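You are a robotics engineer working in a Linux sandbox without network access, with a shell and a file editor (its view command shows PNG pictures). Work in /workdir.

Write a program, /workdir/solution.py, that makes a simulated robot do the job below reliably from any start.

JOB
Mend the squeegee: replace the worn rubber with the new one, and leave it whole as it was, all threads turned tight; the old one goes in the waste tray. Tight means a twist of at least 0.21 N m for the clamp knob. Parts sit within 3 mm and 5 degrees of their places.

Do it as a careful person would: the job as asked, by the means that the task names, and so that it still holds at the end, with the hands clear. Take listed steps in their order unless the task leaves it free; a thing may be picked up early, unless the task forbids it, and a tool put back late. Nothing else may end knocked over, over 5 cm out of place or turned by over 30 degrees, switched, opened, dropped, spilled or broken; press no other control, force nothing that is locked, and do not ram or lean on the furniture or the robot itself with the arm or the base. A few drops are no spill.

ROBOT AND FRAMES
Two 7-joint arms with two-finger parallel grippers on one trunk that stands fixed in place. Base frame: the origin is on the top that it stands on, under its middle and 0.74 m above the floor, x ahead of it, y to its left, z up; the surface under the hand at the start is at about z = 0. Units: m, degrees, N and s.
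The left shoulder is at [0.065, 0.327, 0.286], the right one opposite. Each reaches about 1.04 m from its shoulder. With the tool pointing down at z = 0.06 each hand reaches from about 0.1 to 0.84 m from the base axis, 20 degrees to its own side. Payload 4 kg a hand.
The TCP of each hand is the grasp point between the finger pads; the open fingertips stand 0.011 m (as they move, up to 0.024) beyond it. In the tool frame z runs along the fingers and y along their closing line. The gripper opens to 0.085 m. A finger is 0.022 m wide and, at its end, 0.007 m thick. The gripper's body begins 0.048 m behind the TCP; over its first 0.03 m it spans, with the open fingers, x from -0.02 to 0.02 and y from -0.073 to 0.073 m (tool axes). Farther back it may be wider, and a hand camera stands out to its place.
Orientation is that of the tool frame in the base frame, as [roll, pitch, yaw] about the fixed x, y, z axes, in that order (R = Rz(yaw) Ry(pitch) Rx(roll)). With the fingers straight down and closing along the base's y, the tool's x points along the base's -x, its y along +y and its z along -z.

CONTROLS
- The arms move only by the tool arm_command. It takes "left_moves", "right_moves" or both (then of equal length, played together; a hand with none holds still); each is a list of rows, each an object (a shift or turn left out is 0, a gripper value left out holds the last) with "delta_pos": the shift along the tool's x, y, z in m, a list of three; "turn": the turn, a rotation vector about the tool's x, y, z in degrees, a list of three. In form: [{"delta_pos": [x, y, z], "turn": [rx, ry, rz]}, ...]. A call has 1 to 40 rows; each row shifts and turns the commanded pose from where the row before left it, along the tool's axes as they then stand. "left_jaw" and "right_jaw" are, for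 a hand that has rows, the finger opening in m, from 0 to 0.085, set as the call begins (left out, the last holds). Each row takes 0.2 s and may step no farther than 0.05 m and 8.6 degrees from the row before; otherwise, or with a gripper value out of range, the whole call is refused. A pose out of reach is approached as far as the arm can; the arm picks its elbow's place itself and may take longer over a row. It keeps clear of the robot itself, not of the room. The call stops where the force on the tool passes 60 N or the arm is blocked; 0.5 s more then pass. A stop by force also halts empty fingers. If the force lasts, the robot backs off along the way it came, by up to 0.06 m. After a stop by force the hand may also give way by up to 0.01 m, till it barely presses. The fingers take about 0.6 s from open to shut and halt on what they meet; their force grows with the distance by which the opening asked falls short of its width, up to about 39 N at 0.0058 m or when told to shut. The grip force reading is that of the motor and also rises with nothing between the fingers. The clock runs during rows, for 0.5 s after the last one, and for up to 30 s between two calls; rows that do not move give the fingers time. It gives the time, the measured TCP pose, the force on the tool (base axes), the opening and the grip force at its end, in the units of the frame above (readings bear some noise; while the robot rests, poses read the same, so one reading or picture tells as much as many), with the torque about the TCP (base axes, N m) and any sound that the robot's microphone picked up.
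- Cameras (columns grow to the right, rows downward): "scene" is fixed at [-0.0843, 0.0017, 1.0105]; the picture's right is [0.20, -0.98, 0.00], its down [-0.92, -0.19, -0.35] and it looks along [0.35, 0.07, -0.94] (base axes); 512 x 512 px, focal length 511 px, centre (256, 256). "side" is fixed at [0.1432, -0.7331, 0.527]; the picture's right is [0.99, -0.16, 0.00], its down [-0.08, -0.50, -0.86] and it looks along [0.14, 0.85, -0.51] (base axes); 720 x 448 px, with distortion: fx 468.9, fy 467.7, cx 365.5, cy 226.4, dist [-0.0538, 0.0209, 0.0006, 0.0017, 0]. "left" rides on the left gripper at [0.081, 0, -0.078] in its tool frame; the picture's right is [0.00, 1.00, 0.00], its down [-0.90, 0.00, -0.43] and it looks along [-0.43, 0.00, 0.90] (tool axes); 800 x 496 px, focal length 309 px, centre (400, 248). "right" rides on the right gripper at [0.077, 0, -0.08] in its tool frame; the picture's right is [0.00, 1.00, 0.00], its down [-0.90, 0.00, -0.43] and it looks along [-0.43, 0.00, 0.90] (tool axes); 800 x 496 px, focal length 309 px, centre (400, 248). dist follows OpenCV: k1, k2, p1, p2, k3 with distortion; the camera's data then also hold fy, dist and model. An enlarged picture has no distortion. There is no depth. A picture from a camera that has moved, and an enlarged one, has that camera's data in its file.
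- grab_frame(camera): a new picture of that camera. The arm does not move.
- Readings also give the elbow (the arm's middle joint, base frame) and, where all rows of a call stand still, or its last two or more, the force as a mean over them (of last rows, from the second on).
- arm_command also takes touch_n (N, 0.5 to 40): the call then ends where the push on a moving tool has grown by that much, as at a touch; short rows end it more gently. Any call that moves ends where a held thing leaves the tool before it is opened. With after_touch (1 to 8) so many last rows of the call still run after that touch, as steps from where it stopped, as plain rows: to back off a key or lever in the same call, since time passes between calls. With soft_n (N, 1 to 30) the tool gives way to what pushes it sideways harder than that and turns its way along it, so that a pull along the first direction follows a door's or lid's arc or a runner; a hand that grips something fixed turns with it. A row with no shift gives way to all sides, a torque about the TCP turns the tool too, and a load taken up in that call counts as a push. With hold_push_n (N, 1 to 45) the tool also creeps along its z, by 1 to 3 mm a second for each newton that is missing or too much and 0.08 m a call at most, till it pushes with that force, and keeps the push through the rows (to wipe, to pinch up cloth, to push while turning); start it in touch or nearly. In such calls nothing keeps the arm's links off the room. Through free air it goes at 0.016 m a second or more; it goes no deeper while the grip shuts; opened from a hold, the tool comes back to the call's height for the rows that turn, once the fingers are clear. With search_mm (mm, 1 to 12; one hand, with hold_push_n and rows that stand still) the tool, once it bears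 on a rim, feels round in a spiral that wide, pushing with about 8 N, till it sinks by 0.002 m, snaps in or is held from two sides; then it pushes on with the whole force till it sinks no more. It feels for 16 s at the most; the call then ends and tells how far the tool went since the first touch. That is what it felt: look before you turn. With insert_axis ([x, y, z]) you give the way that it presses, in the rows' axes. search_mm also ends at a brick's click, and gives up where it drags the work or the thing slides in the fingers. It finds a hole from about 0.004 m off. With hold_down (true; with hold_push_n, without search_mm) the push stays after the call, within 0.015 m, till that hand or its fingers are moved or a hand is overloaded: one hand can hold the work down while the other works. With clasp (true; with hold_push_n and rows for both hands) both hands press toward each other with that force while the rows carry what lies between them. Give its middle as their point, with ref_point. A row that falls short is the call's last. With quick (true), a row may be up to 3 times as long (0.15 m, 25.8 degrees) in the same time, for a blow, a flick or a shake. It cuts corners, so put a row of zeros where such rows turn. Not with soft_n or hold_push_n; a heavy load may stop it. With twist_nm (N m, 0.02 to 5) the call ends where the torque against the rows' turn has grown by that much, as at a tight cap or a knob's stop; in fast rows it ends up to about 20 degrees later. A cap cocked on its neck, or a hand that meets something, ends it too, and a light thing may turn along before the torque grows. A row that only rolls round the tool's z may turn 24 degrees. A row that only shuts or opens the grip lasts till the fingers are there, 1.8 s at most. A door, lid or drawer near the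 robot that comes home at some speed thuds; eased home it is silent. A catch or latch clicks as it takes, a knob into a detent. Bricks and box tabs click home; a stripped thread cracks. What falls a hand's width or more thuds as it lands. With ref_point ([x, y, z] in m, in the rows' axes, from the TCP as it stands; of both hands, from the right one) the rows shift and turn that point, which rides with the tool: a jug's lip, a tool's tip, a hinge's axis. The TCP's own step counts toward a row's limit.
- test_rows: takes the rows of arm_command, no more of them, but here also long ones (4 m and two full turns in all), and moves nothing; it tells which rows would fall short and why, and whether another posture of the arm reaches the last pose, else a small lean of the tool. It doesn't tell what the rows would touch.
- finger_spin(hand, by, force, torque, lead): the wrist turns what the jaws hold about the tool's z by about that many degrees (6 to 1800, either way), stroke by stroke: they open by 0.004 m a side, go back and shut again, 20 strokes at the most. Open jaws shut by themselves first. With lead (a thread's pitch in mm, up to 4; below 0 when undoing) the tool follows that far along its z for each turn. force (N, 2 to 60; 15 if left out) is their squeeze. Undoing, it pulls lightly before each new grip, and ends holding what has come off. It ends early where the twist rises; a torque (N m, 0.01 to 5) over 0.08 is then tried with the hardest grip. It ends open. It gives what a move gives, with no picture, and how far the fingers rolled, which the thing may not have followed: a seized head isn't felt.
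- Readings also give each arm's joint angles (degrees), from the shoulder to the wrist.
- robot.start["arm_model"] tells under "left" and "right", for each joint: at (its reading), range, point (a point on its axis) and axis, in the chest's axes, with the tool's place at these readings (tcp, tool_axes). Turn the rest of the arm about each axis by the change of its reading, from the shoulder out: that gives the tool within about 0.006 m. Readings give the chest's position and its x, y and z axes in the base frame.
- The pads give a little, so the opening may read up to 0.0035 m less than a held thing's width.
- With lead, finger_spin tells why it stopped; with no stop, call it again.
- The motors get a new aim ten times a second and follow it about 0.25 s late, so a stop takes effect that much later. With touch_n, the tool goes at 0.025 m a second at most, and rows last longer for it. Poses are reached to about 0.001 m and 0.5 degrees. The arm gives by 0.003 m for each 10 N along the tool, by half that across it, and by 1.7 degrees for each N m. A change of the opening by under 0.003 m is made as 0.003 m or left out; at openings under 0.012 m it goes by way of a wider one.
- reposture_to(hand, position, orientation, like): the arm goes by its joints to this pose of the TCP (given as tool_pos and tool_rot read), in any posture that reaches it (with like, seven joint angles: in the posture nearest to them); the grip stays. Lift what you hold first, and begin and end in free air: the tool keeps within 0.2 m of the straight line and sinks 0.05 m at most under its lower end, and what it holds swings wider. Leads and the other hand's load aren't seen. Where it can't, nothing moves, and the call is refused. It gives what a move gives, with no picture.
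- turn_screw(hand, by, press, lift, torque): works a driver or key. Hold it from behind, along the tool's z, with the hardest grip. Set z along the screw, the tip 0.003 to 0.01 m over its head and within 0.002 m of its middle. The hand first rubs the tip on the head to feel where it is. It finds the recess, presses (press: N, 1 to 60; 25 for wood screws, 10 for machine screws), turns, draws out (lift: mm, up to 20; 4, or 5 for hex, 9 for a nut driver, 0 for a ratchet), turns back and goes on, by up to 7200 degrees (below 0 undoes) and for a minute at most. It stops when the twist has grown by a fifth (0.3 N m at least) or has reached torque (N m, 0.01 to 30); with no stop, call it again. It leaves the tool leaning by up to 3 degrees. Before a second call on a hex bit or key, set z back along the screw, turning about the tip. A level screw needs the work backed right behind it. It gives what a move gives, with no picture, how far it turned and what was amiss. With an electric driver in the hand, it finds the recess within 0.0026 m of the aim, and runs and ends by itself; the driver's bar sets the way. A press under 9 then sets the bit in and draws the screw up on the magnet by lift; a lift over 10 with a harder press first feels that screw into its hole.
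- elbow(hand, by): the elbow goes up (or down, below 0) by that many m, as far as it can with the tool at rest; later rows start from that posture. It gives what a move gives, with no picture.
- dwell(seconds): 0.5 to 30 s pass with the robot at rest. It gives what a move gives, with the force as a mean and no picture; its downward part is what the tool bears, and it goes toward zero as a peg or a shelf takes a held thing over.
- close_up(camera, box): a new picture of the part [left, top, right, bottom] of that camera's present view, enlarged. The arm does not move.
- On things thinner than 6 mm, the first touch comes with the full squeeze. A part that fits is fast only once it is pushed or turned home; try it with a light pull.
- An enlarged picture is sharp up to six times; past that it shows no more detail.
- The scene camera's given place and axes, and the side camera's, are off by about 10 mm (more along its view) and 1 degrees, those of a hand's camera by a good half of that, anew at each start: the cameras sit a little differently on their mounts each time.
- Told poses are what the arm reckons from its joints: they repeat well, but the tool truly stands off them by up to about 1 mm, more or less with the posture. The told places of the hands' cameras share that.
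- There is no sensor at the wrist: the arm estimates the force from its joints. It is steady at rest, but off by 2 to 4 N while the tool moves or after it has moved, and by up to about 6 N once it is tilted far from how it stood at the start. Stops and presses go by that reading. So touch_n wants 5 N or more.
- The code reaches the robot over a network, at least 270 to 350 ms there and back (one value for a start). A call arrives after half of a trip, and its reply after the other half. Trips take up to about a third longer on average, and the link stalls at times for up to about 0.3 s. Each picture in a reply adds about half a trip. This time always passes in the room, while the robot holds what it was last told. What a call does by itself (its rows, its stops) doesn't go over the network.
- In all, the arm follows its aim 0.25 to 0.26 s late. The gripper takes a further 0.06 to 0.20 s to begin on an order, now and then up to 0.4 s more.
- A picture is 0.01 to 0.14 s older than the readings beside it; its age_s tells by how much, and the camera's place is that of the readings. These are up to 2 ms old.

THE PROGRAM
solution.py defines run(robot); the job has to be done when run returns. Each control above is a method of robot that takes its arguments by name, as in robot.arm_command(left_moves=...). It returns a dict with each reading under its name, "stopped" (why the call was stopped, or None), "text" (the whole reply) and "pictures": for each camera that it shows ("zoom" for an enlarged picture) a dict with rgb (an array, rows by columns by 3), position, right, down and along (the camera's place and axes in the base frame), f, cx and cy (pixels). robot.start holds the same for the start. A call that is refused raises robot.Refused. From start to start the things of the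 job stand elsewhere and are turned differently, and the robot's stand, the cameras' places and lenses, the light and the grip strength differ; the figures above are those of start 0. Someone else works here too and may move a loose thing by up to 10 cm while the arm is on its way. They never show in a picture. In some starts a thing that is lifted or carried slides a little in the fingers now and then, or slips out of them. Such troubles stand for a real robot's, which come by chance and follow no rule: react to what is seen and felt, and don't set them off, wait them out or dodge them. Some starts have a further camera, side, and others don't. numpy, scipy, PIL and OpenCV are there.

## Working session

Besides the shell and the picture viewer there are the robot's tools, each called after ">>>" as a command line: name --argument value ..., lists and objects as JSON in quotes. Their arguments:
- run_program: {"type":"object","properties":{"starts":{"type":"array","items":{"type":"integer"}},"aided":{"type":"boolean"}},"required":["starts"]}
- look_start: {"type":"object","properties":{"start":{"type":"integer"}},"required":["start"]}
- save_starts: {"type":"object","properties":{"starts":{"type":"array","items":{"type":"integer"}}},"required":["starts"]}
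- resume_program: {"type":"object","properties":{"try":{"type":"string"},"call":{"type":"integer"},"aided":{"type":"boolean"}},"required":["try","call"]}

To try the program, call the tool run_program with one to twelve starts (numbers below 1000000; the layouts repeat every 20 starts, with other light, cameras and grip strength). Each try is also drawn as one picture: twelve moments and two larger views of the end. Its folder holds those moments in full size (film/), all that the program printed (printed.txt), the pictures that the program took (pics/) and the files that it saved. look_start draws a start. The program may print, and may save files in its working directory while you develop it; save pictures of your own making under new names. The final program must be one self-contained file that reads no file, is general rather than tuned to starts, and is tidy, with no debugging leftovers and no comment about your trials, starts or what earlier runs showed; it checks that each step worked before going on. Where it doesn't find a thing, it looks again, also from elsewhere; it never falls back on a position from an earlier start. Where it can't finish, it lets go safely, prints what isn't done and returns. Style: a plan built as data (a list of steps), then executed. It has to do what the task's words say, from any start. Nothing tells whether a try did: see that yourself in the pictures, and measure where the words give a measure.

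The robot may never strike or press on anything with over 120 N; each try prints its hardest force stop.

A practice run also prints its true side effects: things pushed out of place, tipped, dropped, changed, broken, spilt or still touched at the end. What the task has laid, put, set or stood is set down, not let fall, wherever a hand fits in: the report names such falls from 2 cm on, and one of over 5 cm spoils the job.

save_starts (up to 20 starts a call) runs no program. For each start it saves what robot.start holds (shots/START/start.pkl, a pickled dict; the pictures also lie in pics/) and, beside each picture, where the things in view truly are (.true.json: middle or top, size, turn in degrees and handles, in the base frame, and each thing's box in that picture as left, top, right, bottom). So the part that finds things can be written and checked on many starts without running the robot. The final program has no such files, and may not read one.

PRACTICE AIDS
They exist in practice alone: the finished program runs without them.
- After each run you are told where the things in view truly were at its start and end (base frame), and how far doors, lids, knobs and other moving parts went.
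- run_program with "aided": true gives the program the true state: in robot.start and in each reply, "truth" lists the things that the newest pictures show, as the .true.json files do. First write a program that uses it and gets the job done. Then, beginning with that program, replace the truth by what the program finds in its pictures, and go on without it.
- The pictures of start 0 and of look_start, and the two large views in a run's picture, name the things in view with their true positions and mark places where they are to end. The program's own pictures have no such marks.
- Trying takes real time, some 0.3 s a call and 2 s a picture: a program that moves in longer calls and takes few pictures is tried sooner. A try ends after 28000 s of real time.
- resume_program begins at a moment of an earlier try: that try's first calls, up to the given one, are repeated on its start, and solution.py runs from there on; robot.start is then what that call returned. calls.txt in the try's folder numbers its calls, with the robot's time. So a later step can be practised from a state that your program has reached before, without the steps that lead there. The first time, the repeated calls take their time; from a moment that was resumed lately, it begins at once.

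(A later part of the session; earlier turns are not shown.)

```bash
cd /workdir; cat src/d_job.py
```

```text
# ------------------------------------------------------------------------------------ the job

HOVER, SET_DOWN, CARRY_BOTTOM, LOOK_Z = 0.055, 0.024, 0.062, 0.18
TILTS = (0, 10, 20, 28, 35)
NUDGES = ((0, 0), (0, 0), (1, 0), (-1, 0), (0, 1), (0, -1))
ATTEMPTS = 8

Transfer = namedtuple("Transfer", "cost hand take put goal")


class Part:
    """A loose thing, where it was last seen and, while it is held, where it sits in the tool."""

    def __init__(self, name, shape, grip=None):
        self.name, self.shape, self.grip = name, shape, grip
        self.place = None
        self.in_tool = None

    def grasp(self, place, yaw, tilt=0.0):
        """The tool's pose that holds this part at a place."""
        lean = np.radians(tilt)
        rise = fingertip(self.grip.width) * np.cos(lean) + 0.011 * abs(np.sin(lean)) - self.grip.depth
        return Pose(place.p - self.grip.aside * unit(yaw) + rise * UP, yaw, tilt)

    def fix_in(self, hand, place):
        self.place = place
        self.in_tool = (place.p - hand.pose.p) @ hand.axes, hand.axes.T @ place.axes[:, 0]

    def follow(self, hand):
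        """Bring the place of a held part up to date with its hand."""
        length = hand.axes @ self.in_tool[1]
        self.place = Place(hand.pose.p + hand.axes @ self.in_tool[0], heading(length), -np.degrees(np.arcsin(length[2])))

    def lies_at(self, goal, distance, height=0.0025):
        turn = 0 if self.shape is KNOB else wrap(self.place.yaw - goal.yaw, 360 if self.shape is BAR else 180)
        return (apart(self.place.p, goal.p) < distance and abs(self.place.p[2] - goal.p[2]) < height
                and abs(turn) < 3 and abs(self.place.pitch) < 1.5)


class Bench:
    """Two hands and what they know of the things on the bench: finding, reaching and carrying."""

    def __init__(self, robot):
        self.robot = robot
        self.both = [Hand(robot, "right"), Hand(robot, "left")]
        self.hands, self.working, self.held = [], None, None
        self.holder = self.rest = self.scene = None
        self.scene_error = np.zeros(3)
        self.knobs = [Part("first knob", KNOB, KNOB_GRIP), Part("second knob", KNOB, KNOB_GRIP)]
        self.bar = Part(BAR.name, BAR, BAR_GRIP)
        self.worn = Part(WORN_RUBBER.name, WORN_RUBBER, RUBBER_GRIP)
        self.new = Part(NEW_RUBBER.name, NEW_RUBBER, RUBBER_GRIP)
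        self.tray = Part(TRAY.name, TRAY)

    def on_holder(self, x, y, z):
        return Place(self.holder.point(x, y, z), self.holder.yaw)

    def on_stud(self, knob, z):
        return self.on_holder((2 * self.knobs.index(knob) - 1) * STUD_X, STUD_Y, z)

    def on_fixture(self, part):
        return self.on_holder(0, FIXTURE_Y, 0).gap(part.place.p, FIXTURE.length, FIXTURE.width) == 0

    # Taking turns

    def retire(self):
        """Take the working hand out of the way."""
        if self.working:
            self.working.retire(self.working.side * 75)
        self.working = None

    def use(self, hand):
        if hand is not self.working:
            self.retire()
        self.working = hand

    def choose(self, transfers, poses):
        """The easiest transfer whose poses its arm confirms."""
        ranked = sorted((t for t in transfers if np.isfinite(t.cost)),
                        key=lambda t: t.cost + 1.5 * (t.hand is not self.working))
        for hand in dict.fromkeys(t.hand for t in ranked):
            self.use(hand)
            for transfer in [t for t in ranked if t.hand is hand][:40]:
                if hand.can_reach(poses(transfer)):
                    return transfer
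        raise Trouble("no hand reaches there")

    def stances(self, hand, part, place, tilt, sweep=0):
        """The grasps of a part at a place with their costs; a sweep is a stroke that must follow."""
        period = 15 if sweep else part.grip.period
        for yaw in wrap(place.yaw, period) + np.arange(-360, 361, period):
            pose = part.grasp(place, yaw, tilt)
            cost = max(hand.strain(pose), hand.strain(pose.turned(sweep)), hand.strain(pose.shifted(0.1 * UP)))
            if sweep:
                cost += (wrap(yaw + sweep / 2 - self.holder.yaw - 90) / 90) ** 2
            if np.isfinite(cost):
                yield cost + tilt / 20, pose

    def plan_transfer(self, part, goals, sweeps=(0, 0), hands=None):
        """Choose the hand, the grasp and one of the goals, given as (cost, place)."""
        transfers = []
        for hand, tilt in product(hands or self.hands, (0,) if part.shape is KNOB else TILTS):
            takes = list(self.stances(hand, part, part.place, tilt, sweeps[0]))
            for goal_cost, goal in goals:
                for (first, take), (second, put) in product(takes, self.stances(hand, part, goal, tilt, sweeps[1])):
                    turn = put.yaw - take.yaw - sweeps[0]
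                    if part.shape is not BAR or abs(wrap(turn - goal.yaw + part.place.yaw)) < 90:
                        way = abs(turn) / 60 + abs(take.yaw - hand.pose.yaw) / 400
                        transfers.append(Transfer(goal_cost + first + second + way, hand, take, put, goal))
        return self.choose(transfers, lambda t: [t.take, t.take.turned(sweeps[0]), t.put, t.put.turned(sweeps[1])])

    def free_spots(self, part):
        """Clear places on the bench before the fixture, as (cost, place), the best first."""
        taken = [(self.on_holder(0, FIXTURE_Y, 0), FIXTURE.length, FIXTURE.width),
                 (self.rest, NEW_RUBBER.length, REST_WIDTH), (self.tray.place, TRAY.length, TRAY.width)]
        feet = [at(hand.shoulder, 0) for hand in self.both]
        ground = np.vstack([place.corners(*size) for place, *size in taken] + feet)
        taken += [(Place(foot, 0), 0.14, 0.14) for foot in feet] + [(Place(np.zeros(3), 0), 0.13, 0.1)]
        taken += [(other.place, other.shape.length, other.shape.width)
                  for other in [*self.knobs, self.bar, self.worn, self.new] if other is not part]
        if part.shape is KNOB and self.on_fixture(self.bar):
            taken += [(spot, BAR.length, BAR.width) for _, spot in self.free_spots(self.bar)[:1]]

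        centres = lattice(self.on_holder(0, -0.16, 0), 0.3, 0.15, 0.01).reshape(-1, 3)
        outline = lattice(Place(np.zeros(3), self.holder.yaw), part.shape.length / 2, part.shape.width / 2, 0.011)
        points = centres[:, None] + outline.reshape(-1, 3)
        room = np.min([place.gap(points, *size).min(axis=1) for place, *size in taken], axis=0)
        planes = ConvexHull(ground[:, :2]).equations
        inside = (centres[:, :2] @ planes[:, :2].T + planes[:, 2]).max(axis=1) < 0
        colours = np.log(self.scene.sample(points + self.scene_error) + 4)
        colours -= np.median(colours[room > 0], axis=(0, 1))
        clutter = ((np.ptp(colours, axis=-1) > 0.25) | (np.abs(colours[..., 1]) > 0.6)).mean(axis=1)
        elbow_room = np.min([np.linalg.norm(centres - foot, axis=1) for foot in [*feet, np.zeros(3)]], axis=0)
        costs = (np.linalg.norm(centres - self.holder.p, axis=1) / 0.1 + 3 * clutter
                 + (np.maximum(0.045 - room, 0) / 0.02) ** 2 + (np.maximum(0.17 - elbow_room, 0) / 0.03) ** 2)
        costs[~inside | (room < (0.022 if part.shape is KNOB else 0.012))] = np.inf

        spots = []
        while np.isfinite(costs.min()) and len(spots) < 6:
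            best = centres[costs.argmin()]
            spots.append((costs.min(), Place(at(best, part.shape.thickness), self.holder.yaw)))
            costs[np.linalg.norm(centres - best, axis=1) < 0.045] = np.inf
        return spots

    # Finding

    def scene_view(self):
        return View(self.robot.grab_frame(camera="scene")["pictures"]["scene"])

    def wide_views(self, near):
        """Views from over a point, of the whole scene and from over the fixture, with their errors."""
        for point in (near, None, self.holder.point(0, -0.1)):
            if point is None:
                self.retire()
                self.scene = self.scene_view()
                yield self.scene, self.scene_error
                continue
            for hand in sorted(self.hands, key=lambda hand: hand is not self.working):
                poses = [Pose(at(point, 0.22), self.holder.yaw + turn) for turn in range(-450, 451, 90)]
                for pose in sorted(poses, key=lambda pose: abs(pose.yaw - hand.pose.yaw)):
                    if hand.strain(pose) < 2 and self.holder.local(pose.p)[1] < 0.03:
                        self.use(hand)
                        if hand.can_reach([pose]):
                            hand.travel(pose, jaw=0.085)
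                            yield hand.look(), np.zeros(3)

    def search(self, part, level=None):
        """Find a part roughly, looking from one place after another."""
        last = part.place.p if part.place else self.holder.point(0, 0, level)
        for view, error in self.wide_views(last if part.place else None):
            if part.shape is KNOB:
                rings = [ring for z in (KNOB.thickness, 0.05) for ring in find_rings(view, at(last, z), 0.16)]
                found = [Place(ring, part.place.yaw) for ring in rings if not self.is_other_knob(part, ring, 0.025)]
            else:
                found = rough_slabs(view, part.shape, last[2])
            found = [place for place in found if apart(place.p, last) < (0.25 if part.place else 0.6)]
            if found:
                place = min(found, key=lambda place: apart(place.p, last))
                part.place = Place(place.p - error, place.yaw)
                return
        raise Trouble(f"the {part.name} was not found")

    def is_other_knob(self, knob, point, distance):
        return any(apart(other.place.p, point) < distance for other in self.knobs if other is not knob)

    def sight(self, hand, part):
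        """The exact place of a part under the hand, or None."""
        last = part.place
        if part.shape is KNOB:
            pose, views = hand.pose, []
            for aside in (0.035, 0.0):
                away = np.sign(pose.axes[:, 1] @ -unit(self.holder.yaw + 90)) or 1
                hand.move(pose.shifted(pose.axes[:, 1] * aside * away))
                views.append(hand.look(last.p, 0.045))
            found = [Place(top, last.yaw) for top in find_knobs(views, last.p, 0.04)
                     if not self.is_other_knob(part, top, 0.015)]
            return min(found, key=lambda place: round(apart(place.p, last.p), 2), default=None)

        view = hand.look()
        place = min(find_slabs(view, part.shape, last), key=lambda place: apart(place.p, last.p), default=None)
        if place is None or apart(place.p, last.p) > 0.15:
            return None
        for level in (last.p[2], part.shape.thickness):
            if abs(place.p[2] - level) < 0.004 and abs(place.pitch) < 2 and not self.on_fixture(part):
                place = fit_slab(view, part.shape, Place(view.relevel(place.p, level), place.yaw), stiff=True) or place
                break
        return bar_heading(view, place) if part.shape is BAR else place

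    def locate(self, hand, part):
        """Bring a part's place up to date; it is a trouble if it lies far from where it was."""
        last, place = part.place, self.sight(hand, part)
        if place:
            part.place = place
        else:
            self.search(part)
        if not place or apart(place.p, last.p) > 0.035:
            raise Trouble(f"the {part.name} was not where it had been seen")

    def measure_holder(self, hand, yaw):
        """Bring the squeegee's frame up to date, from the tips of its bare studs."""
        for offset in (0.045, 0.02, 0.06):
            pose = Pose(at(self.holder.point(0, STUD_Y) + (0.08 - offset) * unit(yaw), LOOK_Z), yaw)
            hand.travel(pose, jaw=0.085)
            guesses = [self.on_stud(knob, STUD_TOP).p for knob in self.knobs]
            tips = [find_stud(hand.look(guess, 0.012), guess) for guess in guesses]
            if all(tip is not None for tip in tips) and abs(apart(*tips) - 2 * STUD_X) < 0.001:
                self.holder = holder_from(tips)
                return

    # Handling

    def approach(self, hand, part, pose):
        """Open the fingers round a part, going by what the hand sees on its way."""
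        for _ in range(4):
            hand.travel(pose.shifted(HOVER * UP), jaw=part.grip.opening)
            self.locate(hand, part)
            turn = 0 if part.shape is KNOB else wrap(part.place.yaw - pose.yaw, 180)
            last, pose = pose, part.grasp(part.place, pose.yaw + turn, pose.tilt)
            if pose.near(last, 0.006, 3):
                break
        hand.settle(pose.shifted(0.02 * UP))
        if hand.lower(pose, 12, 0.005) > 0.003:
            raise Trouble(f"the fingers met something over the {part.name}")

    def seize(self, hand, part):
        hand.set_jaw(0.0)
        if abs(hand.opening - part.grip.width) > 0.005:
            raise Trouble(f"the fingers missed the {part.name}")
        part.fix_in(hand, part.place)
        self.see_in_hand(hand, part)
        self.held = part

    def see_in_hand(self, hand, part):
        """Measure a held part anew; returns how far it lies from where it was thought to be."""
        part.follow(hand)
        last = part.place
        if part.shape is KNOB:
            rings = find_rings(hand.look(last.p, 0.02), last.p, 0.012)
            place = Place(rings[0], last.yaw) if rings else None
        else:
            place = fit_slab(hand.look(), part.shape, last)
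        if place is None or np.linalg.norm(place.p - last.p) > 0.02:
            return np.inf
        part.fix_in(hand, place)
        return np.linalg.norm(place.p - last.p)

    def carry(self, hand, part, put):
        """Lift a held part and take it to a little over a pose."""
        part.follow(hand)
        height = hand.pose.p[2] - part.place.p[2] + part.shape.thickness + CARRY_BOTTOM
        hand.move(hand.pose.raised(height), 0.012)
        hand.travel(put.shifted(SET_DOWN * UP), height, 0.025)

    def aim(self, hand, part, goal):
        """The tool's pose that brings a held part to a goal, as it sits in the fingers now."""
        if abs(hand.opening - part.grip.width) > 0.005:
            raise Trouble(f"the {part.name} has slipped out")
        part.follow(hand)
        pose = hand.pose
        if part.shape is KNOB:
            pose = pose._replace(tilt=0.0)
        else:
            slope = part.place.pitch * np.cos(np.radians(part.place.yaw - pose.yaw))
            pose = Pose(pose.p, pose.yaw + wrap(goal.yaw - part.place.yaw, 180), pose.tilt - slope)
        return pose._replace(p=goal.p - pose.axes @ part.in_tool[0])

    def set_down(self, hand, part, goal):
        """Lower a held part till it bears; returns how far over its goal that was."""
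        pose = self.aim(hand, part, goal)
        hand.settle(pose.shifted(SET_DOWN * UP))
        return hand.lower(pose.shifted(-0.004 * UP), 5, 0.002) - 0.004

    def insert(self, hand, part, goal):
        """Set a held part into a seat that it only just fits."""
        for x, y in NUDGES:
            self.see_in_hand(hand, part)
            if self.set_down(hand, part, goal._replace(p=goal.point(0.0008 * x, 0.0008 * y))) < 0.003:
                return
            hand.move(self.aim(hand, part, goal).shifted(SET_DOWN * UP), 0.006)
        raise Trouble(f"the {part.name} did not go into its seat")

    def release(self, hand, part, goal):
        """Open the fingers, rise and see where the part lies."""
        part.follow(hand)
        part.place = Place(at(part.place.p, goal.p[2]), hand.pose.yaw if part.shape is KNOB else part.place.yaw)
        hand.set_jaw(part.grip.opening)
        self.held = None
        hand.move(hand.pose.shifted(HOVER * UP), 0.02)

    def lay(self, hand, part, goal):
        self.see_in_hand(hand, part)
        if self.set_down(hand, part, goal) > 0.012:
            raise Trouble(f"something is in the way of the {part.name}")
        self.release(hand, part, goal)

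    def put_aside(self, hand, part):
        """Lay a held part on a free spot, in whatever grasp it is held."""
        part.follow(hand)
        transfers = [Transfer(cost + strain + abs(put.yaw - hand.pose.yaw) / 60, hand, None, put, spot)
                     for cost, spot in self.free_spots(part)
                     for strain, put in self.stances(hand, part, spot, hand.pose.tilt)]
        transfer = self.choose(transfers, lambda t: [t.put])
        self.carry(hand, part, transfer.put)
        self.lay(hand, part, transfer.goal)

    def let_go(self):
        """After a trouble: set down what is held, open the fingers and rise."""
        hand, part = self.working, self.held
        if hand is None or hand.perched:
            return
        if part and abs(hand.opening - part.grip.width) < 0.005:
            try:
                self.put_aside(hand, part)
            except Trouble:
                hand.lower(hand.pose._replace(p=at(hand.pose.p, 0.02)), 5, 0.003)
        if self.held:
            part.follow(hand)
            part.place = Place(at(part.place.p, part.shape.thickness), part.place.yaw)
            self.held = None
        if hand.pose.p[2] < TRAVEL_Z - 0.005:
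            hand.set_jaw(min(hand.opening + 0.016, 0.085))
            hand.move(hand.pose.raised(TRAVEL_Z), 0.02)


class Mending(Bench):
    """The steps of the job. Each one checks its result, and may be begun again after a trouble."""

    def find_squeegee(self):
        for hand in self.both:
            hand.move(hand.pose.raised(PERCH_Z))
        self.holder = find_fixture(self.scene_view())
        if self.holder is None:
            for hand in self.both:
                hand.retire(hand.bearing(hand.pose.p) + hand.side * 25)
            raise Trouble("the squeegee was not found")
        self.hands = [hand for hand in self.both if self.holder.local(hand.shoulder)[1] < 0.1] or self.both
        for hand in self.both:
            hand.retire(hand.side * 75 if hand in self.hands else 0)
        self.scene = self.scene_view()
        self.holder = find_fixture(self.scene) or self.holder

    def calibrate(self):
        """Find how each hand's camera sits on its mount, by looking at the knobs from several sides."""
        rough = self.holder
        for hand in sorted(self.hands, key=lambda hand: apart(hand.shoulder, rough.p)):
            self.use(hand)
            yaws = rough.yaw + np.arange(-540, 541, 180)
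            first = min(yaws, key=lambda yaw: abs(yaw - hand.bearing(rough.p) - hand.side * 90))
            sightings = []
            for turn, z, aside in ((0, 0.2, -0.03), (0, 0.11, 0), (90, 0.16, -0.03), (180, 0.11, -0.02), (180, 0.2, 0)):
                pose = Pose(self.holder.point(0, aside, z), first + hand.side * turn)
                if not hand.can_reach([pose]):
                    continue
                hand.travel(pose)
                knobs = [self.on_stud(knob, KNOB_TOP).p for knob in self.knobs]
                view = hand.look(knobs, 0.045)
                rings = [find_rings(view, knob, 0.045) for knob in knobs]
                sightings += [(view, index, view.pixel(found[0])) for index, found in enumerate(rings) if found]
                if all(rings) and len(sightings) == 2:
                    self.holder = holder_from([found[0] for found in rings])
            if len(sightings) < 6:
                raise Trouble(f"the {hand.name} hand did not see the knobs")
            correction, knobs, miss = solve_mount(sightings, knobs)
            if miss > 0.001 or abs(apart(*knobs) - 2 * STUD_X) > 0.002:
                raise Trouble(f"the views of the {hand.name} hand do not agree")
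            hand.correction, self.holder = correction, holder_from(knobs)

        self.scene_error = (find_fixture(self.scene) or rough).p - self.holder.p
        for knob in self.knobs:
            knob.place = self.on_stud(knob, KNOB_TOP)
        self.bar.place = self.on_holder(0, BAR_Y, BAR_TOP)
        self.worn.place = self.on_holder(0, SLOT_Y, SLOT_TOP)

    def find_supplies(self):
        for part, level in ((self.new, REST_TOP + NEW_RUBBER.thickness), (self.tray, TRAY.thickness)):
            found = [place for place in rough_slabs(self.scene, part.shape, level) if apart(place.p, self.holder.p) < 0.6]
            if found:
                place = min(found, key=lambda place: apart(place.p, self.holder.p))
                part.place = Place(place.p - self.scene_error, place.yaw)
            else:
                self.search(part, level)
        self.rest = self.new.place

    def take_off(self, knob):
        """Undo a knob and lay it aside."""
        if apart(knob.place.p, self.on_stud(knob, 0).p) > 0.006:
            return self.clear_away(knob)
        _, hand, take, put, spot = self.plan_transfer(knob, self.free_spots(knob), (STROKE, 0))
        self.approach(hand, knob, take)
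        turns = THREAD_TURNS - (knob.place.p[2] - KNOB_TOP) / THREAD_PITCH
        for _ in range(int(min(turns, THREAD_TURNS) * 360 / STROKE - 0.5)):
            hand.stroke(STROKE)
        for _ in range(10):
            if hand.read(self.robot.finger_spin(hand=hand.name, by=-STROKE, force=30, torque=0.6,
                                                lead=-1000 * THREAD_PITCH))["stopped"]:
                break
            hand.roll(take.yaw - hand.pose.yaw, KNOB_GRIP.opening - 0.004)
        if abs(hand.opening - KNOB_GRIP.width) > 0.004:
            raise Trouble(f"the {knob.name} did not come off")
        knob.place = Place(hand.pose.p - (take.p - knob.place.p) * UP, hand.pose.yaw)
        self.seize(hand, knob)
        self.carry(hand, knob, put)
        self.lay(hand, knob, spot)
        self.confirm_aside(hand, knob)

    def clear_away(self, part):
        """Lay a part aside, off the fixture."""
        _, hand, take, put, spot = self.plan_transfer(part, self.free_spots(part))
        self.approach(hand, part, take)
        self.seize(hand, part)
        self.carry(hand, part, put)
        self.lay(hand, part, spot)
        self.confirm_aside(hand, part)

    def confirm_aside(self, hand, part):
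        self.locate(hand, part)
        if part.place.p[2] > part.shape.thickness + 0.004:
            raise Trouble(f"the {part.name} does not lie on the bench")

    def in_tray(self):
        return Place(at(self.tray.place.p, TRAY_FLOOR + WORN_RUBBER.thickness), self.tray.place.yaw)

    def throw_out_worn(self):
        """Lay the worn rubber in the waste tray."""
        _, hand, take, put, _ = self.plan_transfer(self.worn, [(0, self.in_tray())])
        hand.travel(put.raised(LOOK_Z), jaw=0.085)
        self.locate(hand, self.tray)
        goal = self.in_tray()
        put = self.worn.grasp(goal, put.yaw + wrap(goal.yaw - put.yaw, 180), put.tilt)
        self.approach(hand, self.worn, take)
        self.seize(hand, self.worn)
        self.carry(hand, self.worn, put.raised(put.p[2] + 0.035))
        tray = fit_slab(hand.look(), TRAY, self.tray.place, stiff=True, ends=False)
        if tray is None or abs(self.tray.place.local(tray.p)[1]) > 0.006:
            raise Trouble("the waste tray was not where it had been seen")
        self.lay(hand, self.worn, goal)
        hand.move(hand.pose.raised(LOOK_Z))
        view = hand.look()
        self.tray.place = min(find_slabs(view, TRAY, self.tray.place), default=self.tray.place,
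                              key=lambda place: apart(place.p, goal.p))
        inside = lattice(self.in_tray(), TRAY.length / 2, TRAY.width / 2, 0.002)
        under = lattice(self.worn.place, WORN_RUBBER.length / 2, WORN_RUBBER.width / 4, 0.002)
        if (has_colour(view.sample(under), WORN_RUBBER.colour)[view.shows(under)].mean() < 0.5
                or self.tray.place.gap(under, TRAY.length, TRAY.width).max() > 0):
            raise Trouble("the worn rubber does not lie in the tray")

    def seat(self, part, y, top):
        """Put the new rubber or the bar in its place on the holder."""
        _, hand, take, put, _ = self.plan_transfer(part, [(0, self.on_holder(0, y, top))])
        if not self.on_fixture(part):
            self.measure_holder(hand, put.yaw)
        goal = self.on_holder(0, y, top)
        self.approach(hand, part, take)
        if part.shape is BAR and abs(wrap(put.yaw - hand.pose.yaw - goal.yaw + part.place.yaw)) > 90:
            raise Trouble("the clamp bar lies the other way round")
        self.seize(hand, part)
        self.carry(hand, part, put)
        self.insert(hand, part, goal)
        self.release(hand, part, goal)
        self.locate(hand, part)
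        if not part.lies_at(goal, 0.003):
            raise Trouble(f"the {part.name} does not lie in its seat")

    def put_on(self, knob):
        """Set a knob on its stud, down to the start of the thread."""
        goal = self.on_stud(knob, KNOB_LOOSE_TOP)
        _, hand, take, put, _ = self.plan_transfer(knob, [(0, goal)], (0, -STROKE))
        hand.travel(put.raised(0.14).shifted(0.025 * unit(put.yaw)), jaw=KNOB_GRIP.opening)
        tip = at(goal.p, STUD_TOP)
        seen = find_stud(hand.look(tip, 0.012), tip)
        if seen is not None:
            goal = goal._replace(p=at(seen, KNOB_LOOSE_TOP))
        self.approach(hand, knob, take)
        self.seize(hand, knob)
        self.carry(hand, knob, put)
        if self.see_in_hand(hand, knob) > 0.001:
            raise Trouble(f"the {knob.name} has slid in the fingers")
        if self.set_down(hand, knob, goal) > 0.003:
            hand.play([STILL] * 3, hold_push_n=8, search_mm=3)
            knob.follow(hand)
            if knob.place.p[2] > KNOB_LOOSE_TOP + 0.003:
                raise Trouble(f"the {knob.name} did not go onto its stud")
        self.release(hand, knob, goal)
        self.locate(hand, knob)
        if not knob.lies_at(goal, 0.003):
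            raise Trouble(f"the {knob.name} does not sit on its stud")

    def turn_tight(self, knob):
        """Run a knob down its thread in quick strokes, then tighten it in small, measured turns."""
        transfers = [Transfer(cost + abs(pose.yaw - hand.pose.yaw) / 400, hand, pose, None, None) for hand in self.hands
                     for cost, pose in self.stances(hand, knob, knob.place, 0, -STROKE)]
        _, hand, take, _, _ = self.choose(transfers, lambda t: [t.take, t.take.turned(-STROKE)])
        self.approach(hand, knob, take)
        turns = min((knob.place.p[2] - KNOB_TOP) / THREAD_PITCH, THREAD_TURNS)
        for _ in range(int(turns * 360 / STROKE - 0.5)):
            self.free_twists.setdefault(hand, []).append(hand.stroke(-STROKE))
        self.tighten(hand)
        hand.set_jaw(KNOB_GRIP.opening)
        hand.move(hand.pose.shifted(HOVER * UP), 0.02)
        knob.place = knob.place._replace(p=at(knob.place.p, KNOB_TOP))
        self.locate(hand, knob)
        if not knob.lies_at(self.on_stud(knob, KNOB_TOP), 0.003, 0.002):
            raise Trouble(f"the {knob.name} has not come down on the bar")

    def tighten(self, hand):
        """Turn till the twist, averaged over several readings, is well over what counts as tight."""
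        zero = np.mean(self.free_twists[hand])
        for _ in range(6):
            hand.set_jaw(0.0)
            turned, twists = 0.0, [0.0] * 8
            while turned < STROKE:
                angle = min(5.0 if np.mean(twists[-3:]) < 0.5 * TIGHT_NM else 1.5, STROKE - turned)
                hand.roll(-angle, rise=-THREAD_PITCH * angle / 360)
                turned += angle
                twists.append(hand.twist - zero)
                if np.mean(twists[-8:]) > 1.5 * TIGHT_NM:
                    return
            if np.mean(twists[-16:]) > 1.25 * TIGHT_NM:
                return
            hand.roll(STROKE, KNOB_GRIP.opening - 0.004)
        raise Trouble("the knob does not get tight")

    free_twists = {}


Step = namedtuple("Step", "aim action arguments", defaults=((),))


def make_plan(job):
    first, second = job.knobs
    return [
        Step("find the squeegee", job.find_squeegee),
        Step("calibrate the hands' cameras", job.calibrate),
        Step("find the new rubber and the waste tray", job.find_supplies),
        Step("take off the first knob", job.take_off, [first]),
        Step("take off the second knob", job.take_off, [second]),
        Step("lift off the clamp bar", job.clear_away, [job.bar]),
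        Step("lay the worn rubber in the waste tray", job.throw_out_worn),
        Step("lay the new rubber in the holder", job.seat, [job.new, SLOT_Y, SLOT_TOP]),
        Step("put the clamp bar back", job.seat, [job.bar, BAR_Y, BAR_TOP]),
        Step("put the first knob on", job.put_on, [first]),
        Step("turn the first knob tight", job.turn_tight, [first]),
        Step("put the second knob on", job.put_on, [second]),
        Step("turn the second knob tight", job.turn_tight, [second]),
        Step("take the hands clear", job.retire),
    ]


def attempt(job, action, *arguments):
    """Whether an action went through."""
    try:
        action(*arguments)
        return True
    except (Trouble, job.robot.Refused) as trouble:
        print(f"  {trouble}")
        return False


def perform(job, step):
    """Carry out a step, beginning it again after each trouble."""
    for _ in range(ATTEMPTS):
        if attempt(job, step.action, *step.arguments):
            return True
        attempt(job, job.let_go)
    return False


def run(robot):
    job = Mending(robot)
    plan = make_plan(job)
    for index, step in enumerate(plan):
        print(f"{index + 1}. {step.aim}")
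        if not perform(job, step):
            attempt(job, job.retire)
            print("Not done: " + "; ".join(rest.aim for rest in plan[index:]))
            return
    print("The squeegee is mended.")
```

```bash
cd /workdir; cat dev/harness.py; cat dev/tools.py; cat build.sh; cat dev/t6.py; ls runs; ls runs/011_start0 | head -30
```

```text
# ==== DEV HARNESS ====
import time as _time, pickle as _pickle, traceback as _tb, builtins as _b
np.set_printoptions(precision=1, suppress=True, linewidth=200)
_log = open('log.txt', 'w')
_S = dict(t=0, truth={}, n=0)
def L(*a):
    _b.print(f"[{_S['t']:.0f} #{_S['n']}]", *a, file=_log, flush=True)
def print(*a):
    L('##', *a); _b.print(f"[{_S['t']:.0f}]", *a)
def _true(part):
    name = 'clamp knob' if part.shape is KNOB else part.name
    ts = _S['truth'].get(name)
    if not ts or part.place is None: return None
    t = min(ts, key=lambda t: apart(t['centre'], part.place.p))
    top = {'clamp knob': .0103, 'clamp bar': -.0055, 'waste tray': .015}.get(name, .005)
    return Place(np.array(t['centre']) + top * UP, t['yaw'], t.get('tilt', 0))
def _err(part):
    t = _true(part)
    s = f"{part.name} at {part.place.p * 1e3} yaw {part.place.yaw:.1f} pitch {part.place.pitch:.1f}"
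    return s if t is None else s + f" ERR {(part.place.p - t.p) * 1e3} {wrap(part.place.yaw - t.yaw, 180):.1f} tilt {t.pitch}"
class _Robot:
    def __init__(s, r): s.r, s.start, s.Refused = r, r.start, r.Refused
    def __getattr__(s, name):
        def call(**k):
            try: rep = getattr(s.r, name)(**k)
            except s.r.Refused as e:
                L('REFUSED', name, e); raise
            _S['n'] += 1; _S['t'] = rep.get('t', _S['t'])
            if rep.get('truth'):
                for n in {t['name'] for t in rep['truth']}: _S['truth'][n] = [t for t in rep['truth'] if t['name'] == n and 'centre' in t]
            extra = ' | '.join(l for l in rep['text'].split('\n') if not l.startswith(('t:', 'left_', 'right_', 'chest', 'left joints', 'right joints')))
            if extra and name not in ('grab_frame', 'close_up') and 'every row is in reach' not in extra: L('  >', name, extra[:260])
            return rep
        return call
def _wrap(cls, name, after):
    old = getattr(cls, name)
    def new(self, *a, **k):
        r = old(self, *a, **k)
        try: after(self, r, *a, **k)
        except Exception as e: L('log error', name, repr(e))
        return r
    setattr(cls, name, new)
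def _save(hand, view, *a, **k):
    keep = dict(view.__dict__); keep['rgb'] = view.rgb.astype(np.uint8)
    _pickle.dump(dict(view=keep, truth=_S['truth'], around=a), open(f"w{_S['n']:04d}.pkl", 'wb'))
_wrap(Hand, 'look', _save)
_wrap(Hand, 'settle', lambda h, r, pose: L('  settle', (h.pose.p - pose.p) * 1e3, f'{h.pose.yaw - pose.yaw:.2f} {h.pose.tilt - pose.tilt:.2f}'))
_wrap(Hand, 'lower', lambda h, r, pose, *a: L('  lower', (h.pose.p - pose.p) * 1e3, f'{h.pose.yaw - pose.yaw:.2f} {h.pose.tilt - pose.tilt:.2f}'))
_wrap(Bench, 'sight', lambda s, r, hand, part: L('  sight', part.name, 'NONE' if r is None else _err(type('P', (), dict(name=part.name, shape=part.shape, place=r)))))
_wrap(Bench, 'search', lambda s, r, part, *a: L('  search', _err(part)))
_wrap(Bench, 'see_in_hand', lambda s, r, hand, part: L(f'  in hand d={r * 1e3:.1f} w={hand.opening}', part.in_tool[0] * 1e3, _err(part)))
_wrap(Bench, 'choose', lambda s, r, *a: L(f'  choose {r.hand.name} cost {r.cost:.1f}', *[(np.round(p.p * 1e3).tolist(), round(float(p.yaw)), round(float(p.tilt))) for p in (r.take, r.put) if p]))
_wrap(Bench, 'measure_holder', lambda s, r, *a: L('  holder', s.holder.p * 1e3, f'{s.holder.yaw:.2f}', [(t['centre'], t['yaw']) for t in _S['truth'].get('squeegee holder', [])]))
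_wrap(Mending, 'calibrate', lambda s, r: L('  cal', s.holder.p * 1e3, f'{s.holder.yaw:.2f}', [h.correction * 1e3 for h in s.hands], s.scene_error * 1e3, [(t['centre'], t['yaw']) for t in _S['truth'].get('squeegee holder', [])]))
_wrap(Mending, 'find_supplies', lambda s, r: L('  supplies', _err(s.new), _err(s.tray)))
_old_stud = find_stud
def find_stud(view, near, *a):
    r = _old_stud(view, near, *a); L('  stud', None if r is None else (r * 1e3, (r - near) * 1e3)); return r
_old_roll = Hand.roll
def _roll(h, angle, jaw=None, rise=0.0):
    _old_roll(h, angle, jaw, rise)
    if jaw is None or jaw == 0:
        ks = _S['truth'].get('clamp knob'); k = ks and min(ks, key=lambda t: apart(t['centre'], h.pose.p))
        _S.setdefault('rolls', []).append((round(angle, 1), h.twist, h.opening, k and k['yaw']))
Hand.roll = _roll
def _rolls(s, r, *a):
    L('  rolls', ' '.join(f'{a:g}:{t:.2f}:{w * 1e3:.1f}:{y}' for a, t, w, y in _S.pop('rolls', [])))
_wrap(Mending, 'tighten', _rolls); _wrap(Mending, 'take_off', _rolls)
_old_perform = perform
def perform(job, step):
    state = {k: v for k, v in job.__dict__.items()}
    return _old_perform(job, step)
_run = run
def run(robot):
    t0 = _time.time()
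    try: _run(_Robot(robot))
    except Exception:
        L(_tb.format_exc()); _b.print(_tb.format_exc())
    _b.print('real', round(_time.time() - t0))
import pickle, glob, numpy as np, cv2
from PIL import Image
def load(run, pat):
    return [pickle.load(open(f,'rb')) for f in sorted(glob.glob(f'/workdir/runs/{run}/v*{pat}*.pkl'))]
def sheet(ims, cols, sc=1.0, out='/tmp/a.png'):
    ims=[cv2.resize(np.ascontiguousarray(i if i.ndim==3 else np.dstack([i]*3)),None,fx=sc,fy=sc,interpolation=cv2.INTER_AREA if sc<1 else cv2.INTER_CUBIC) for i in ims]
    h=max(i.shape[0] for i in ims); w=max(i.shape[1] for i in ims)
    M=np.zeros((h*((len(ims)+cols-1)//cols),w*cols,3),np.uint8)
    for k,i in enumerate(ims): M[(k//cols)*h:(k//cols)*h+i.shape[0],(k%cols)*w:(k%cols)*w+i.shape[1]]=i
    Image.fromarray(M).save(out)
def src():
    return ''.join(open(f'/workdir/src/{f}.py').read() for f in ('a_parts','b_vision','c_motion','d_job'))
def wload(run, n, View):
    d=pickle.load(open(f'/workdir/runs/{run}/w{n:04d}.pkl','rb')); v=View.__new__(View); v.__dict__.update(d['view']); v.rgb=v.rgb.astype(np.float32); v.truth=d['truth']; v.around=d['around']; return v
def wims(run, ns):
    return [pickle.load(open(f'/workdir/runs/{run}/w{n:04d}.pkl','rb'))['view']['rgb'] for n in ns]
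#!/bin/bash
cd /workdir; cat src/a_parts.py src/b_vision.py src/c_motion.py src/d_job.py > solution.py
[ "$1" = dev ] && cat dev/harness.py >> solution.py
python3 -m py_compile solution.py && wc -l solution.py
from tools import *
import json, time
exec(''.join(open(f'../src/{f}.py').read() for f in ('a_parts','b_vision','c_motion','d_job')))
np.set_printoptions(precision=2,suppress=True,linewidth=170)
class Mock:
    Refused=KeyError
    def __init__(s,d): s.start=d
    def grab_frame(s,camera): return s.start
Hand.can_reach=lambda s,p:True
Bench.retire=lambda s:None
ims=[]
for s in range(20):
    d=pickle.load(open(f'../shots/{s}/start.pkl','rb')); T={t['name']:t for f in glob.glob(f'../shots/{s}/pics/*.true.json') for t in json.load(open(f))['things']}
    j=Mending(Mock(d)); h=T['squeegee holder']; j.holder=Place(at(h['centre'],0),h['yaw']); j.scene=j.scene_view(); j.scene_error=find_fixture(j.scene).p-j.holder.p
    j.hands=[hand for hand in j.both if j.holder.local(hand.shoulder)[1]<0.1]
    for hand in j.both: hand.pose=hand.perch(hand.side*75)
    for k in j.knobs: k.place=j.on_stud(k,KNOB_TOP)
    j.bar.place=j.on_holder(0,BAR_Y,BAR_TOP); j.worn.place=j.on_holder(0,SLOT_Y,SLOT_TOP)
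    j.rest=j.new.place=Place(at(T['new rubber']['centre'],.024),T['new rubber']['yaw']); j.tray.place=Place(at(T['waste']['top'],.03),T['waste']['yaw'])
    im=d['pictures']['scene']['rgb'].copy(); out=[]; t0=time.time()
    def note(t,part):
        out.append(f"{t.hand.name[0]}{t.cost:.1f}({t.take.yaw:.0f}>{t.put.yaw:.0f}/{t.take.tilt:.0f})"); t.hand.pose=t.put; part.place=t.goal
    try:
        for part,sw in ((j.knobs[0],(120,0)),(j.knobs[1],(120,0)),(j.bar,(0,0))):
            t=j.plan_transfer(part,j.free_spots(part),sw); note(t,part)
            c=j.scene.pixel(t.goal.corners(part.shape.length,part.shape.width)[[0,1,3,2]]+j.scene_error); cv2.polylines(im,[c.astype(np.int32)],True,(255,255,0),1)
        note(j.plan_transfer(j.worn,[(0,j.in_tray())]),j.worn)
        note(j.plan_transfer(j.new,[(0,j.on_holder(0,SLOT_Y,SLOT_TOP))]),j.new)
        note(j.plan_transfer(j.bar,[(0,j.on_holder(0,BAR_Y,BAR_TOP))]),j.bar)
        for k in j.knobs: note(j.plan_transfer(k,[(0,j.on_stud(k,KNOB_LOOSE_TOP))],(0,-120)),k)
    except Trouble as e: out.append(str(e))
    print(s,*out,round(time.time()-t0,1)); ims.append(im[100:])
sheet(ims,5,0.75)
002_start1
003_start1
004_start1
005_start1
006_start1
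007_start1
008_start1
009_start0
009_start7
010_start0
010_start7
011_start0
011_start7
calls.txt
film
film.png
log.txt
pics
printed.txt
solution.py
w0017.pkl
w0020.pkl
w0023.pkl
w0026.pkl
w0029.pkl
w0041.pkl
w0044.pkl
w0047.pkl
w0050.pkl
w0053.pkl
w0059.pkl
w0061.pkl
w0105.pkl
w0109.pkl
w0119.pkl
w0121.pkl
w0126.pkl
w0128.pkl
w0172.pkl
w0176.pkl
w0186.pkl
w0188.pkl
w0193.pkl
```

```bash
cd /workdir; cat runs/011_start0/log.txt | cut -c1-200 | head -150
```

```text
[0 #0] ## 1. find the squeegee
[23 #11] ## 2. calibrate the hands' cameras
[86 #53]   cal [320.2 109.9   0. ] -89.95 [array([-0.2, -1.5,  8. ,  3.7, -3.9,  6.1]), array([ 4.9, -2.7,  1.5,  4.9, 11.7, -4.4])] [ 3.2 -2.6  0. ] [([0.32, 0.11, 0.032], -90.0)]
[86 #53] ## 3. find the new rubber and the waste tray
[86 #53]   supplies new rubber at [205.1 376.1  24. ] yaw 113.8 pitch 0.0 ERR [  6.1 -13.9   0. ] -0.2 tilt 0 waste tray at [ 228.9 -192.3   30. ] yaw 99.9 pitch 0.0 ERR [-4.1 -2.3  0. ] -0.1 tilt 0
[86 #53] ## 4. take off the first knob
[86 #54]   choose right cost 3.2 ([328.0, 176.0, 66.0], -90, 0) ([90.0, 150.0, 32.0], 30, 0)
[99 #61]   sight first knob first knob at [328.  176.9  56.5] yaw -90.0 pitch 0.0 ERR [0.  0.9 1.2] 0.0 tilt 0
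[107 #65]   settle [ 0.1  0.1 -0. ] 0.26 0.10
[108 #66]   lower [-0. -0. -0.] -0.25 -0.00
[186 #91]   > finger_spin fingers rolled: -120.0 | strokes: 2
[200 #93]   > finger_spin fingers rolled: -120.0 | strokes: 2
[214 #95]   > finger_spin fingers rolled: -120.0 | strokes: 2
[227 #97]   > finger_spin fingers rolled: -120.0 | strokes: 2
[241 #99]   > finger_spin fingers rolled: -120.0 | strokes: 2
[255 #101]   > finger_spin fingers rolled: -120.0 | strokes: 2
[267 #103]   > finger_spin fingers rolled: -120.0 | strokes: 2 | stopped: it has come off its thread and is still held
[268 #105]   in hand d=4.8 w=0.0296 [ 4.5 -0.1  8.8] first knob at [323.3 174.1  71.8] yaw 30.5 pitch 0.0 ERR [-3.7 -1.9  5.5] -1.5 tilt 0
[274 #109]   in hand d=0.4 w=0.0296 [ 4.6 -0.1  8.8] first knob at [ 86.6 147.4  46.5] yaw 29.9 pitch 0.0 ERR [-3.4 -1.6  5.2] -1.1 tilt 0
[281 #113]   settle [ 0.1 -0.1 -0.6] 0.45 0.10
[284 #114]   > arm_command stopped in row 12 (right hand): the force on the tool changed by as much as was asked; the commanded pose now lies on the row's line, as far along as the tool got
[286 #115]   > arm_command stopped in row 3 (right hand): the force on the tool changed by as much as was asked; the commanded pose now lies on the row's line, as far along as the tool got
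[286 #115]   lower [0.3 0.3 8.9] -0.05 0.00
[292 #121]   sight first knob first knob at [ 93.  151.9  22.1] yaw 30.0 pitch 0.0 ERR [-1.  -0.1  0.8] -1.0 tilt 0
[292 #121]   rolls 120:-0.24:29.6:30.0 120:-0.18:30.8:151.0 120:-0.19:30.8:-89.0 120:-0.12:29.6:31.0 120:-0.05:30.8:151.0 120:-0.16:30.8:-89.0 120:-0.21:29.6:31.0 120:0.02:30.8:152.0 120:-0.13:30.8:-8
[292 #121] ## 5. take off the second knob
[292 #122]   choose right cost 4.3 ([328.0, 44.0, 66.0], -105, 0) ([120.0, 90.0, 32.0], 30, 0)
[301 #128]   sight second knob second knob at [328.5  44.   55. ] yaw -90.0 pitch 0.0 ERR [ 0.5 -0.  -0.3] 0.0 tilt 0
[309 #132]   settle [ 0.3 -0.1 -0.1] 0.26 -0.10
[310 #133]   lower [ 0.   0.1 -0.5] -0.24 -0.20
[415 #168]   > finger_spin fingers rolled: -120.0 | strokes: 2
[426 #170]   > finger_spin fingers rolled: -120.0 | strokes: 2 | stopped: it has come off its thread and is still held
[427 #172]   in hand d=4.0 w=0.0308 [ 3.6 -0.1 10.7] second knob at [324.4  42.1  70.4] yaw 14.9 pitch 0.0 ERR [-3.6 -0.9  4.1] -13.1 tilt 1
[434 #176]   in hand d=0.6 w=0.0308 [ 3.7 -0.1 10.6] second knob at [116.4  89.1  45.2] yaw 30.2 pitch 0.0 ERR [-3.6 -1.9  3.9] -13.8 tilt 0
[441 #180]   settle [ 0.7  0.1 -0.2] -0.01 -0.20
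[444 #181]   > arm_command stopped in row 12 (right hand): the force on the tool changed by as much as was asked; the commanded pose now lies on the row's line, as far along as the tool got
[446 #182]   > arm_command stopped in row 3 (right hand): the force on the tool changed by as much as was asked; the commanded pose now lies on the row's line, as far along as the tool got
[446 #182]   lower [0.5 0.2 8.1] -0.01 0.20
[452 #188]   sight second knob second knob at [122.4  91.1  22.3] yaw 30.2 pitch 0.0 ERR [-0.6  0.1  1. ] -13.8 tilt 0
[452 #188]   rolls 120:-0.14:30.8:30.0 120:-0.29:30.4:151.0 120:-0.05:30.0:-90.0 120:-0.12:30.8:30.0 120:-0.20:30.4:150.0 120:-0.17:29.6:-91.0 120:-0.08:30.8:29.0 120:-0.32:30.8:149.0 120:-0.11:29.6:-
[452 #188] ## 6. lift off the clamp bar
[452 #189]   choose right cost 2.5 ([314.0, 118.0, 61.0], -90, 0) ([200.0, 118.0, 32.0], -90, 0)
[460 #193]   sight clamp bar clamp bar at [313.1 109.3  34.1] yaw -90.1 pitch -0.3 ERR [ 0.1  0.3 -0.4] -0.1 tilt 0
[466 #196]   settle [-0.1  0.2  0. ] 0.03 0.10
[467 #197]   lower [ 0.  -0.   0.2] 0.03 0.00
[469 #199]   in hand d=0.4 w=0.014 [-8.1 -0.6 26.6] clamp bar at [312.7 109.3  34.3] yaw -90.1 pitch -0.2 ERR [-0.3  0.3 -0.2] -0.1 tilt 0
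[474 #203]   in hand d=0.5 w=0.014 [-8.2 -0.7 26.8] clamp bar at [200.5 109.8  28.6] yaw -90.1 pitch -0.3 ERR [ 0.5 -0.2 -0.9] -0.1 tilt 0
[481 #207]   settle [-0.  -0.2  0.1] 0.32 0.36
[485 #208]   > arm_command stopped in row 15 (right hand): the force on the tool changed by as much as was asked; the commanded pose now lies on the row's line, as far along as the tool got
[485 #208]   lower [0.1 0.2 4.1] -0.08 -0.04
[488 #211]   sight clamp bar clamp bar at [201.  109.7   5. ] yaw 270.1 pitch 0.0 ERR [ 0.  -0.3 -0.5] 0.1 tilt 0
[488 #211] ## 7. lay the worn rubber in the waste tray
[501 #218]   choose left cost 0.4 ([290.0, 102.0, 43.0], 90, 0) ([230.0, -200.0, 27.0], 100, 0)
[513 #224]   sight waste tray waste tray at [ 231.6 -189.4   30. ] yaw 99.8 pitch 0.0 ERR [-1.4  0.6 -0. ] -0.2 tilt 0
[518 #228]   sight worn rubber worn rubber at [289.1 110.3  33.1] yaw 89.6 pitch 2.5 ERR [0.1 1.3 3.1] -0.4 tilt 0
[526 #232]   settle [ 0.  -0.4  0.6] -0.01 -0.10
[528 #233]   lower [-0.3  0.4 -0.1] -0.01 0.20
[529 #235]   in hand d=0.8 w=0.048 [-6.3  0.1 13.5] worn rubber at [289.3 110.7  32.5] yaw 89.7 pitch 1.1 ERR [0.3 1.7 2.5] -0.3 tilt 0
[534 #237]   > arm_command stopped in row 7 (left hand): the held thing left the tool; the commanded pose is now the measured one
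[534 #237] ##   the left hand was stopped: stopped in row 7 (left hand): the held thing left the tool; the commanded pose is now the measured one
[536 #240]   choose left cost 0.1 ([262.0, -44.0, 23.0], 95, 0) ([233.0, -197.0, 27.0], 100, 0)
[540 #243]   sight waste tray waste tray at [ 231.2 -190.    30. ] yaw 100.0 pitch 0.0 ERR [-0.8  1.  -0. ] 0.0 tilt 0
[545 #247]   sight worn rubber worn rubber at [261.9  -1.8  36.3] yaw 94.0 pitch 3.0 ERR [-0.1  0.2 -1.7] -0.0 tilt 2
[550 #251]   sight worn rubber NONE
[554 #255]   search worn rubber at [264.2  -0.4  36.3] yaw 94.3 pitch 0.0 ERR [ 2.2  1.6 -1.7] 0.3 tilt 2
[554 #255] ##   the worn rubber was not where it had been seen
[554 #256]   choose left cost 0.1 ([265.0, -8.0, 49.0], 94, 0) ([233.0, -198.0, 27.0], 100, 0)
[556 #258]   sight waste tray waste tray at [ 231.3 -190.1   30. ] yaw 100.1 pitch 0.0 ERR [-0.7  0.9 -0. ] 0.1 tilt 0
[562 #262]   sight worn rubber NONE
[566 #266]   search worn rubber at [264.   -0.5  36.3] yaw 94.3 pitch 0.0 ERR [ 2.   1.5 -1.7] 0.3 tilt 2
[566 #266] ##   the worn rubber was not where it had been seen
[566 #267]   choose left cost 0.1 ([265.0, -8.0, 49.0], 94, 0) ([233.0, -198.0, 27.0], 100, 0)
[569 #269]   sight waste tray waste tray at [ 231. -190.   30.] yaw 100.1 pitch 0.0 ERR [-1.  1. -0.] 0.1 tilt 0
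[574 #273]   sight worn rubber NONE
[579 #277]   search worn rubber at [264.2  -0.8  36.3] yaw 94.0 pitch 0.0 ERR [ 2.2  1.2 -1.7] 0.0 tilt 2
[579 #277] ##   the worn rubber was not where it had been seen
[579 #278]   choose left cost 0.1 ([265.0, -9.0, 49.0], 94, 0) ([232.0, -198.0, 27.0], 100, 0)
[582 #280]   sight waste tray waste tray at [ 231.2 -190.1   30. ] yaw 100.1 pitch 0.0 ERR [-0.8  0.9 -0. ] 0.1 tilt 0
[587 #284]   sight worn rubber NONE
[591 #288]   search worn rubber at [263.9  -0.8  36.3] yaw 94.2 pitch 0.0 ERR [ 1.9  1.2 -1.7] 0.2 tilt 2
[591 #288] ##   the worn rubber was not where it had been seen
[591 #289]   choose left cost 0.1 ([264.0, -9.0, 49.0], 94, 0) ([233.0, -198.0, 27.0], 100, 0)
[594 #291]   sight waste tray waste tray at [ 231.1 -190.1   30. ] yaw 100.1 pitch 0.0 ERR [-0.9  0.9 -0. ] 0.1 tilt 0
[599 #295]   sight worn rubber NONE
[603 #299]   search worn rubber at [264.3  -0.6  36.3] yaw 94.2 pitch 0.0 ERR [ 2.3  1.4 -1.7] 0.2 tilt 2
[603 #299] ##   the worn rubber was not where it had been seen
[603 #300]   choose left cost 0.1 ([265.0, -9.0, 49.0], 94, 0) ([232.0, -198.0, 27.0], 100, 0)
[606 #302]   sight waste tray waste tray at [ 231.4 -190.2   28.9] yaw 100.2 pitch -0.0 ERR [-0.6  0.8 -1.1] 0.2 tilt 0
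[612 #306]   sight worn rubber NONE
[616 #310]   search worn rubber at [263.8  -0.8  36.3] yaw 94.1 pitch 0.0 ERR [ 1.8  1.2 -1.7] 0.1 tilt 2
[616 #310] ##   the worn rubber was not where it had been seen
[616 #311]   choose left cost 0.1 ([264.0, -9.0, 49.0], 94, 0) ([233.0, -198.0, 27.0], 100, 0)
[619 #313]   sight waste tray waste tray at [ 231.2 -190.    28.9] yaw 100.2 pitch -0.0 ERR [-0.8  1.  -1.1] 0.2 tilt 0
[624 #317]   sight worn rubber NONE
[628 #321]   search worn rubber at [264.2  -0.9  36.3] yaw 94.1 pitch 0.0 ERR [ 2.2  1.1 -1.7] 0.1 tilt 2
[628 #321] ##   the worn rubber was not where it had been seen
[638 #326] ## Not done: lay the worn rubber in the waste tray; lay the new rubber in the holder; put the clamp bar back; put the first knob on; turn the first knob tight; put the second knob on; turn 
```

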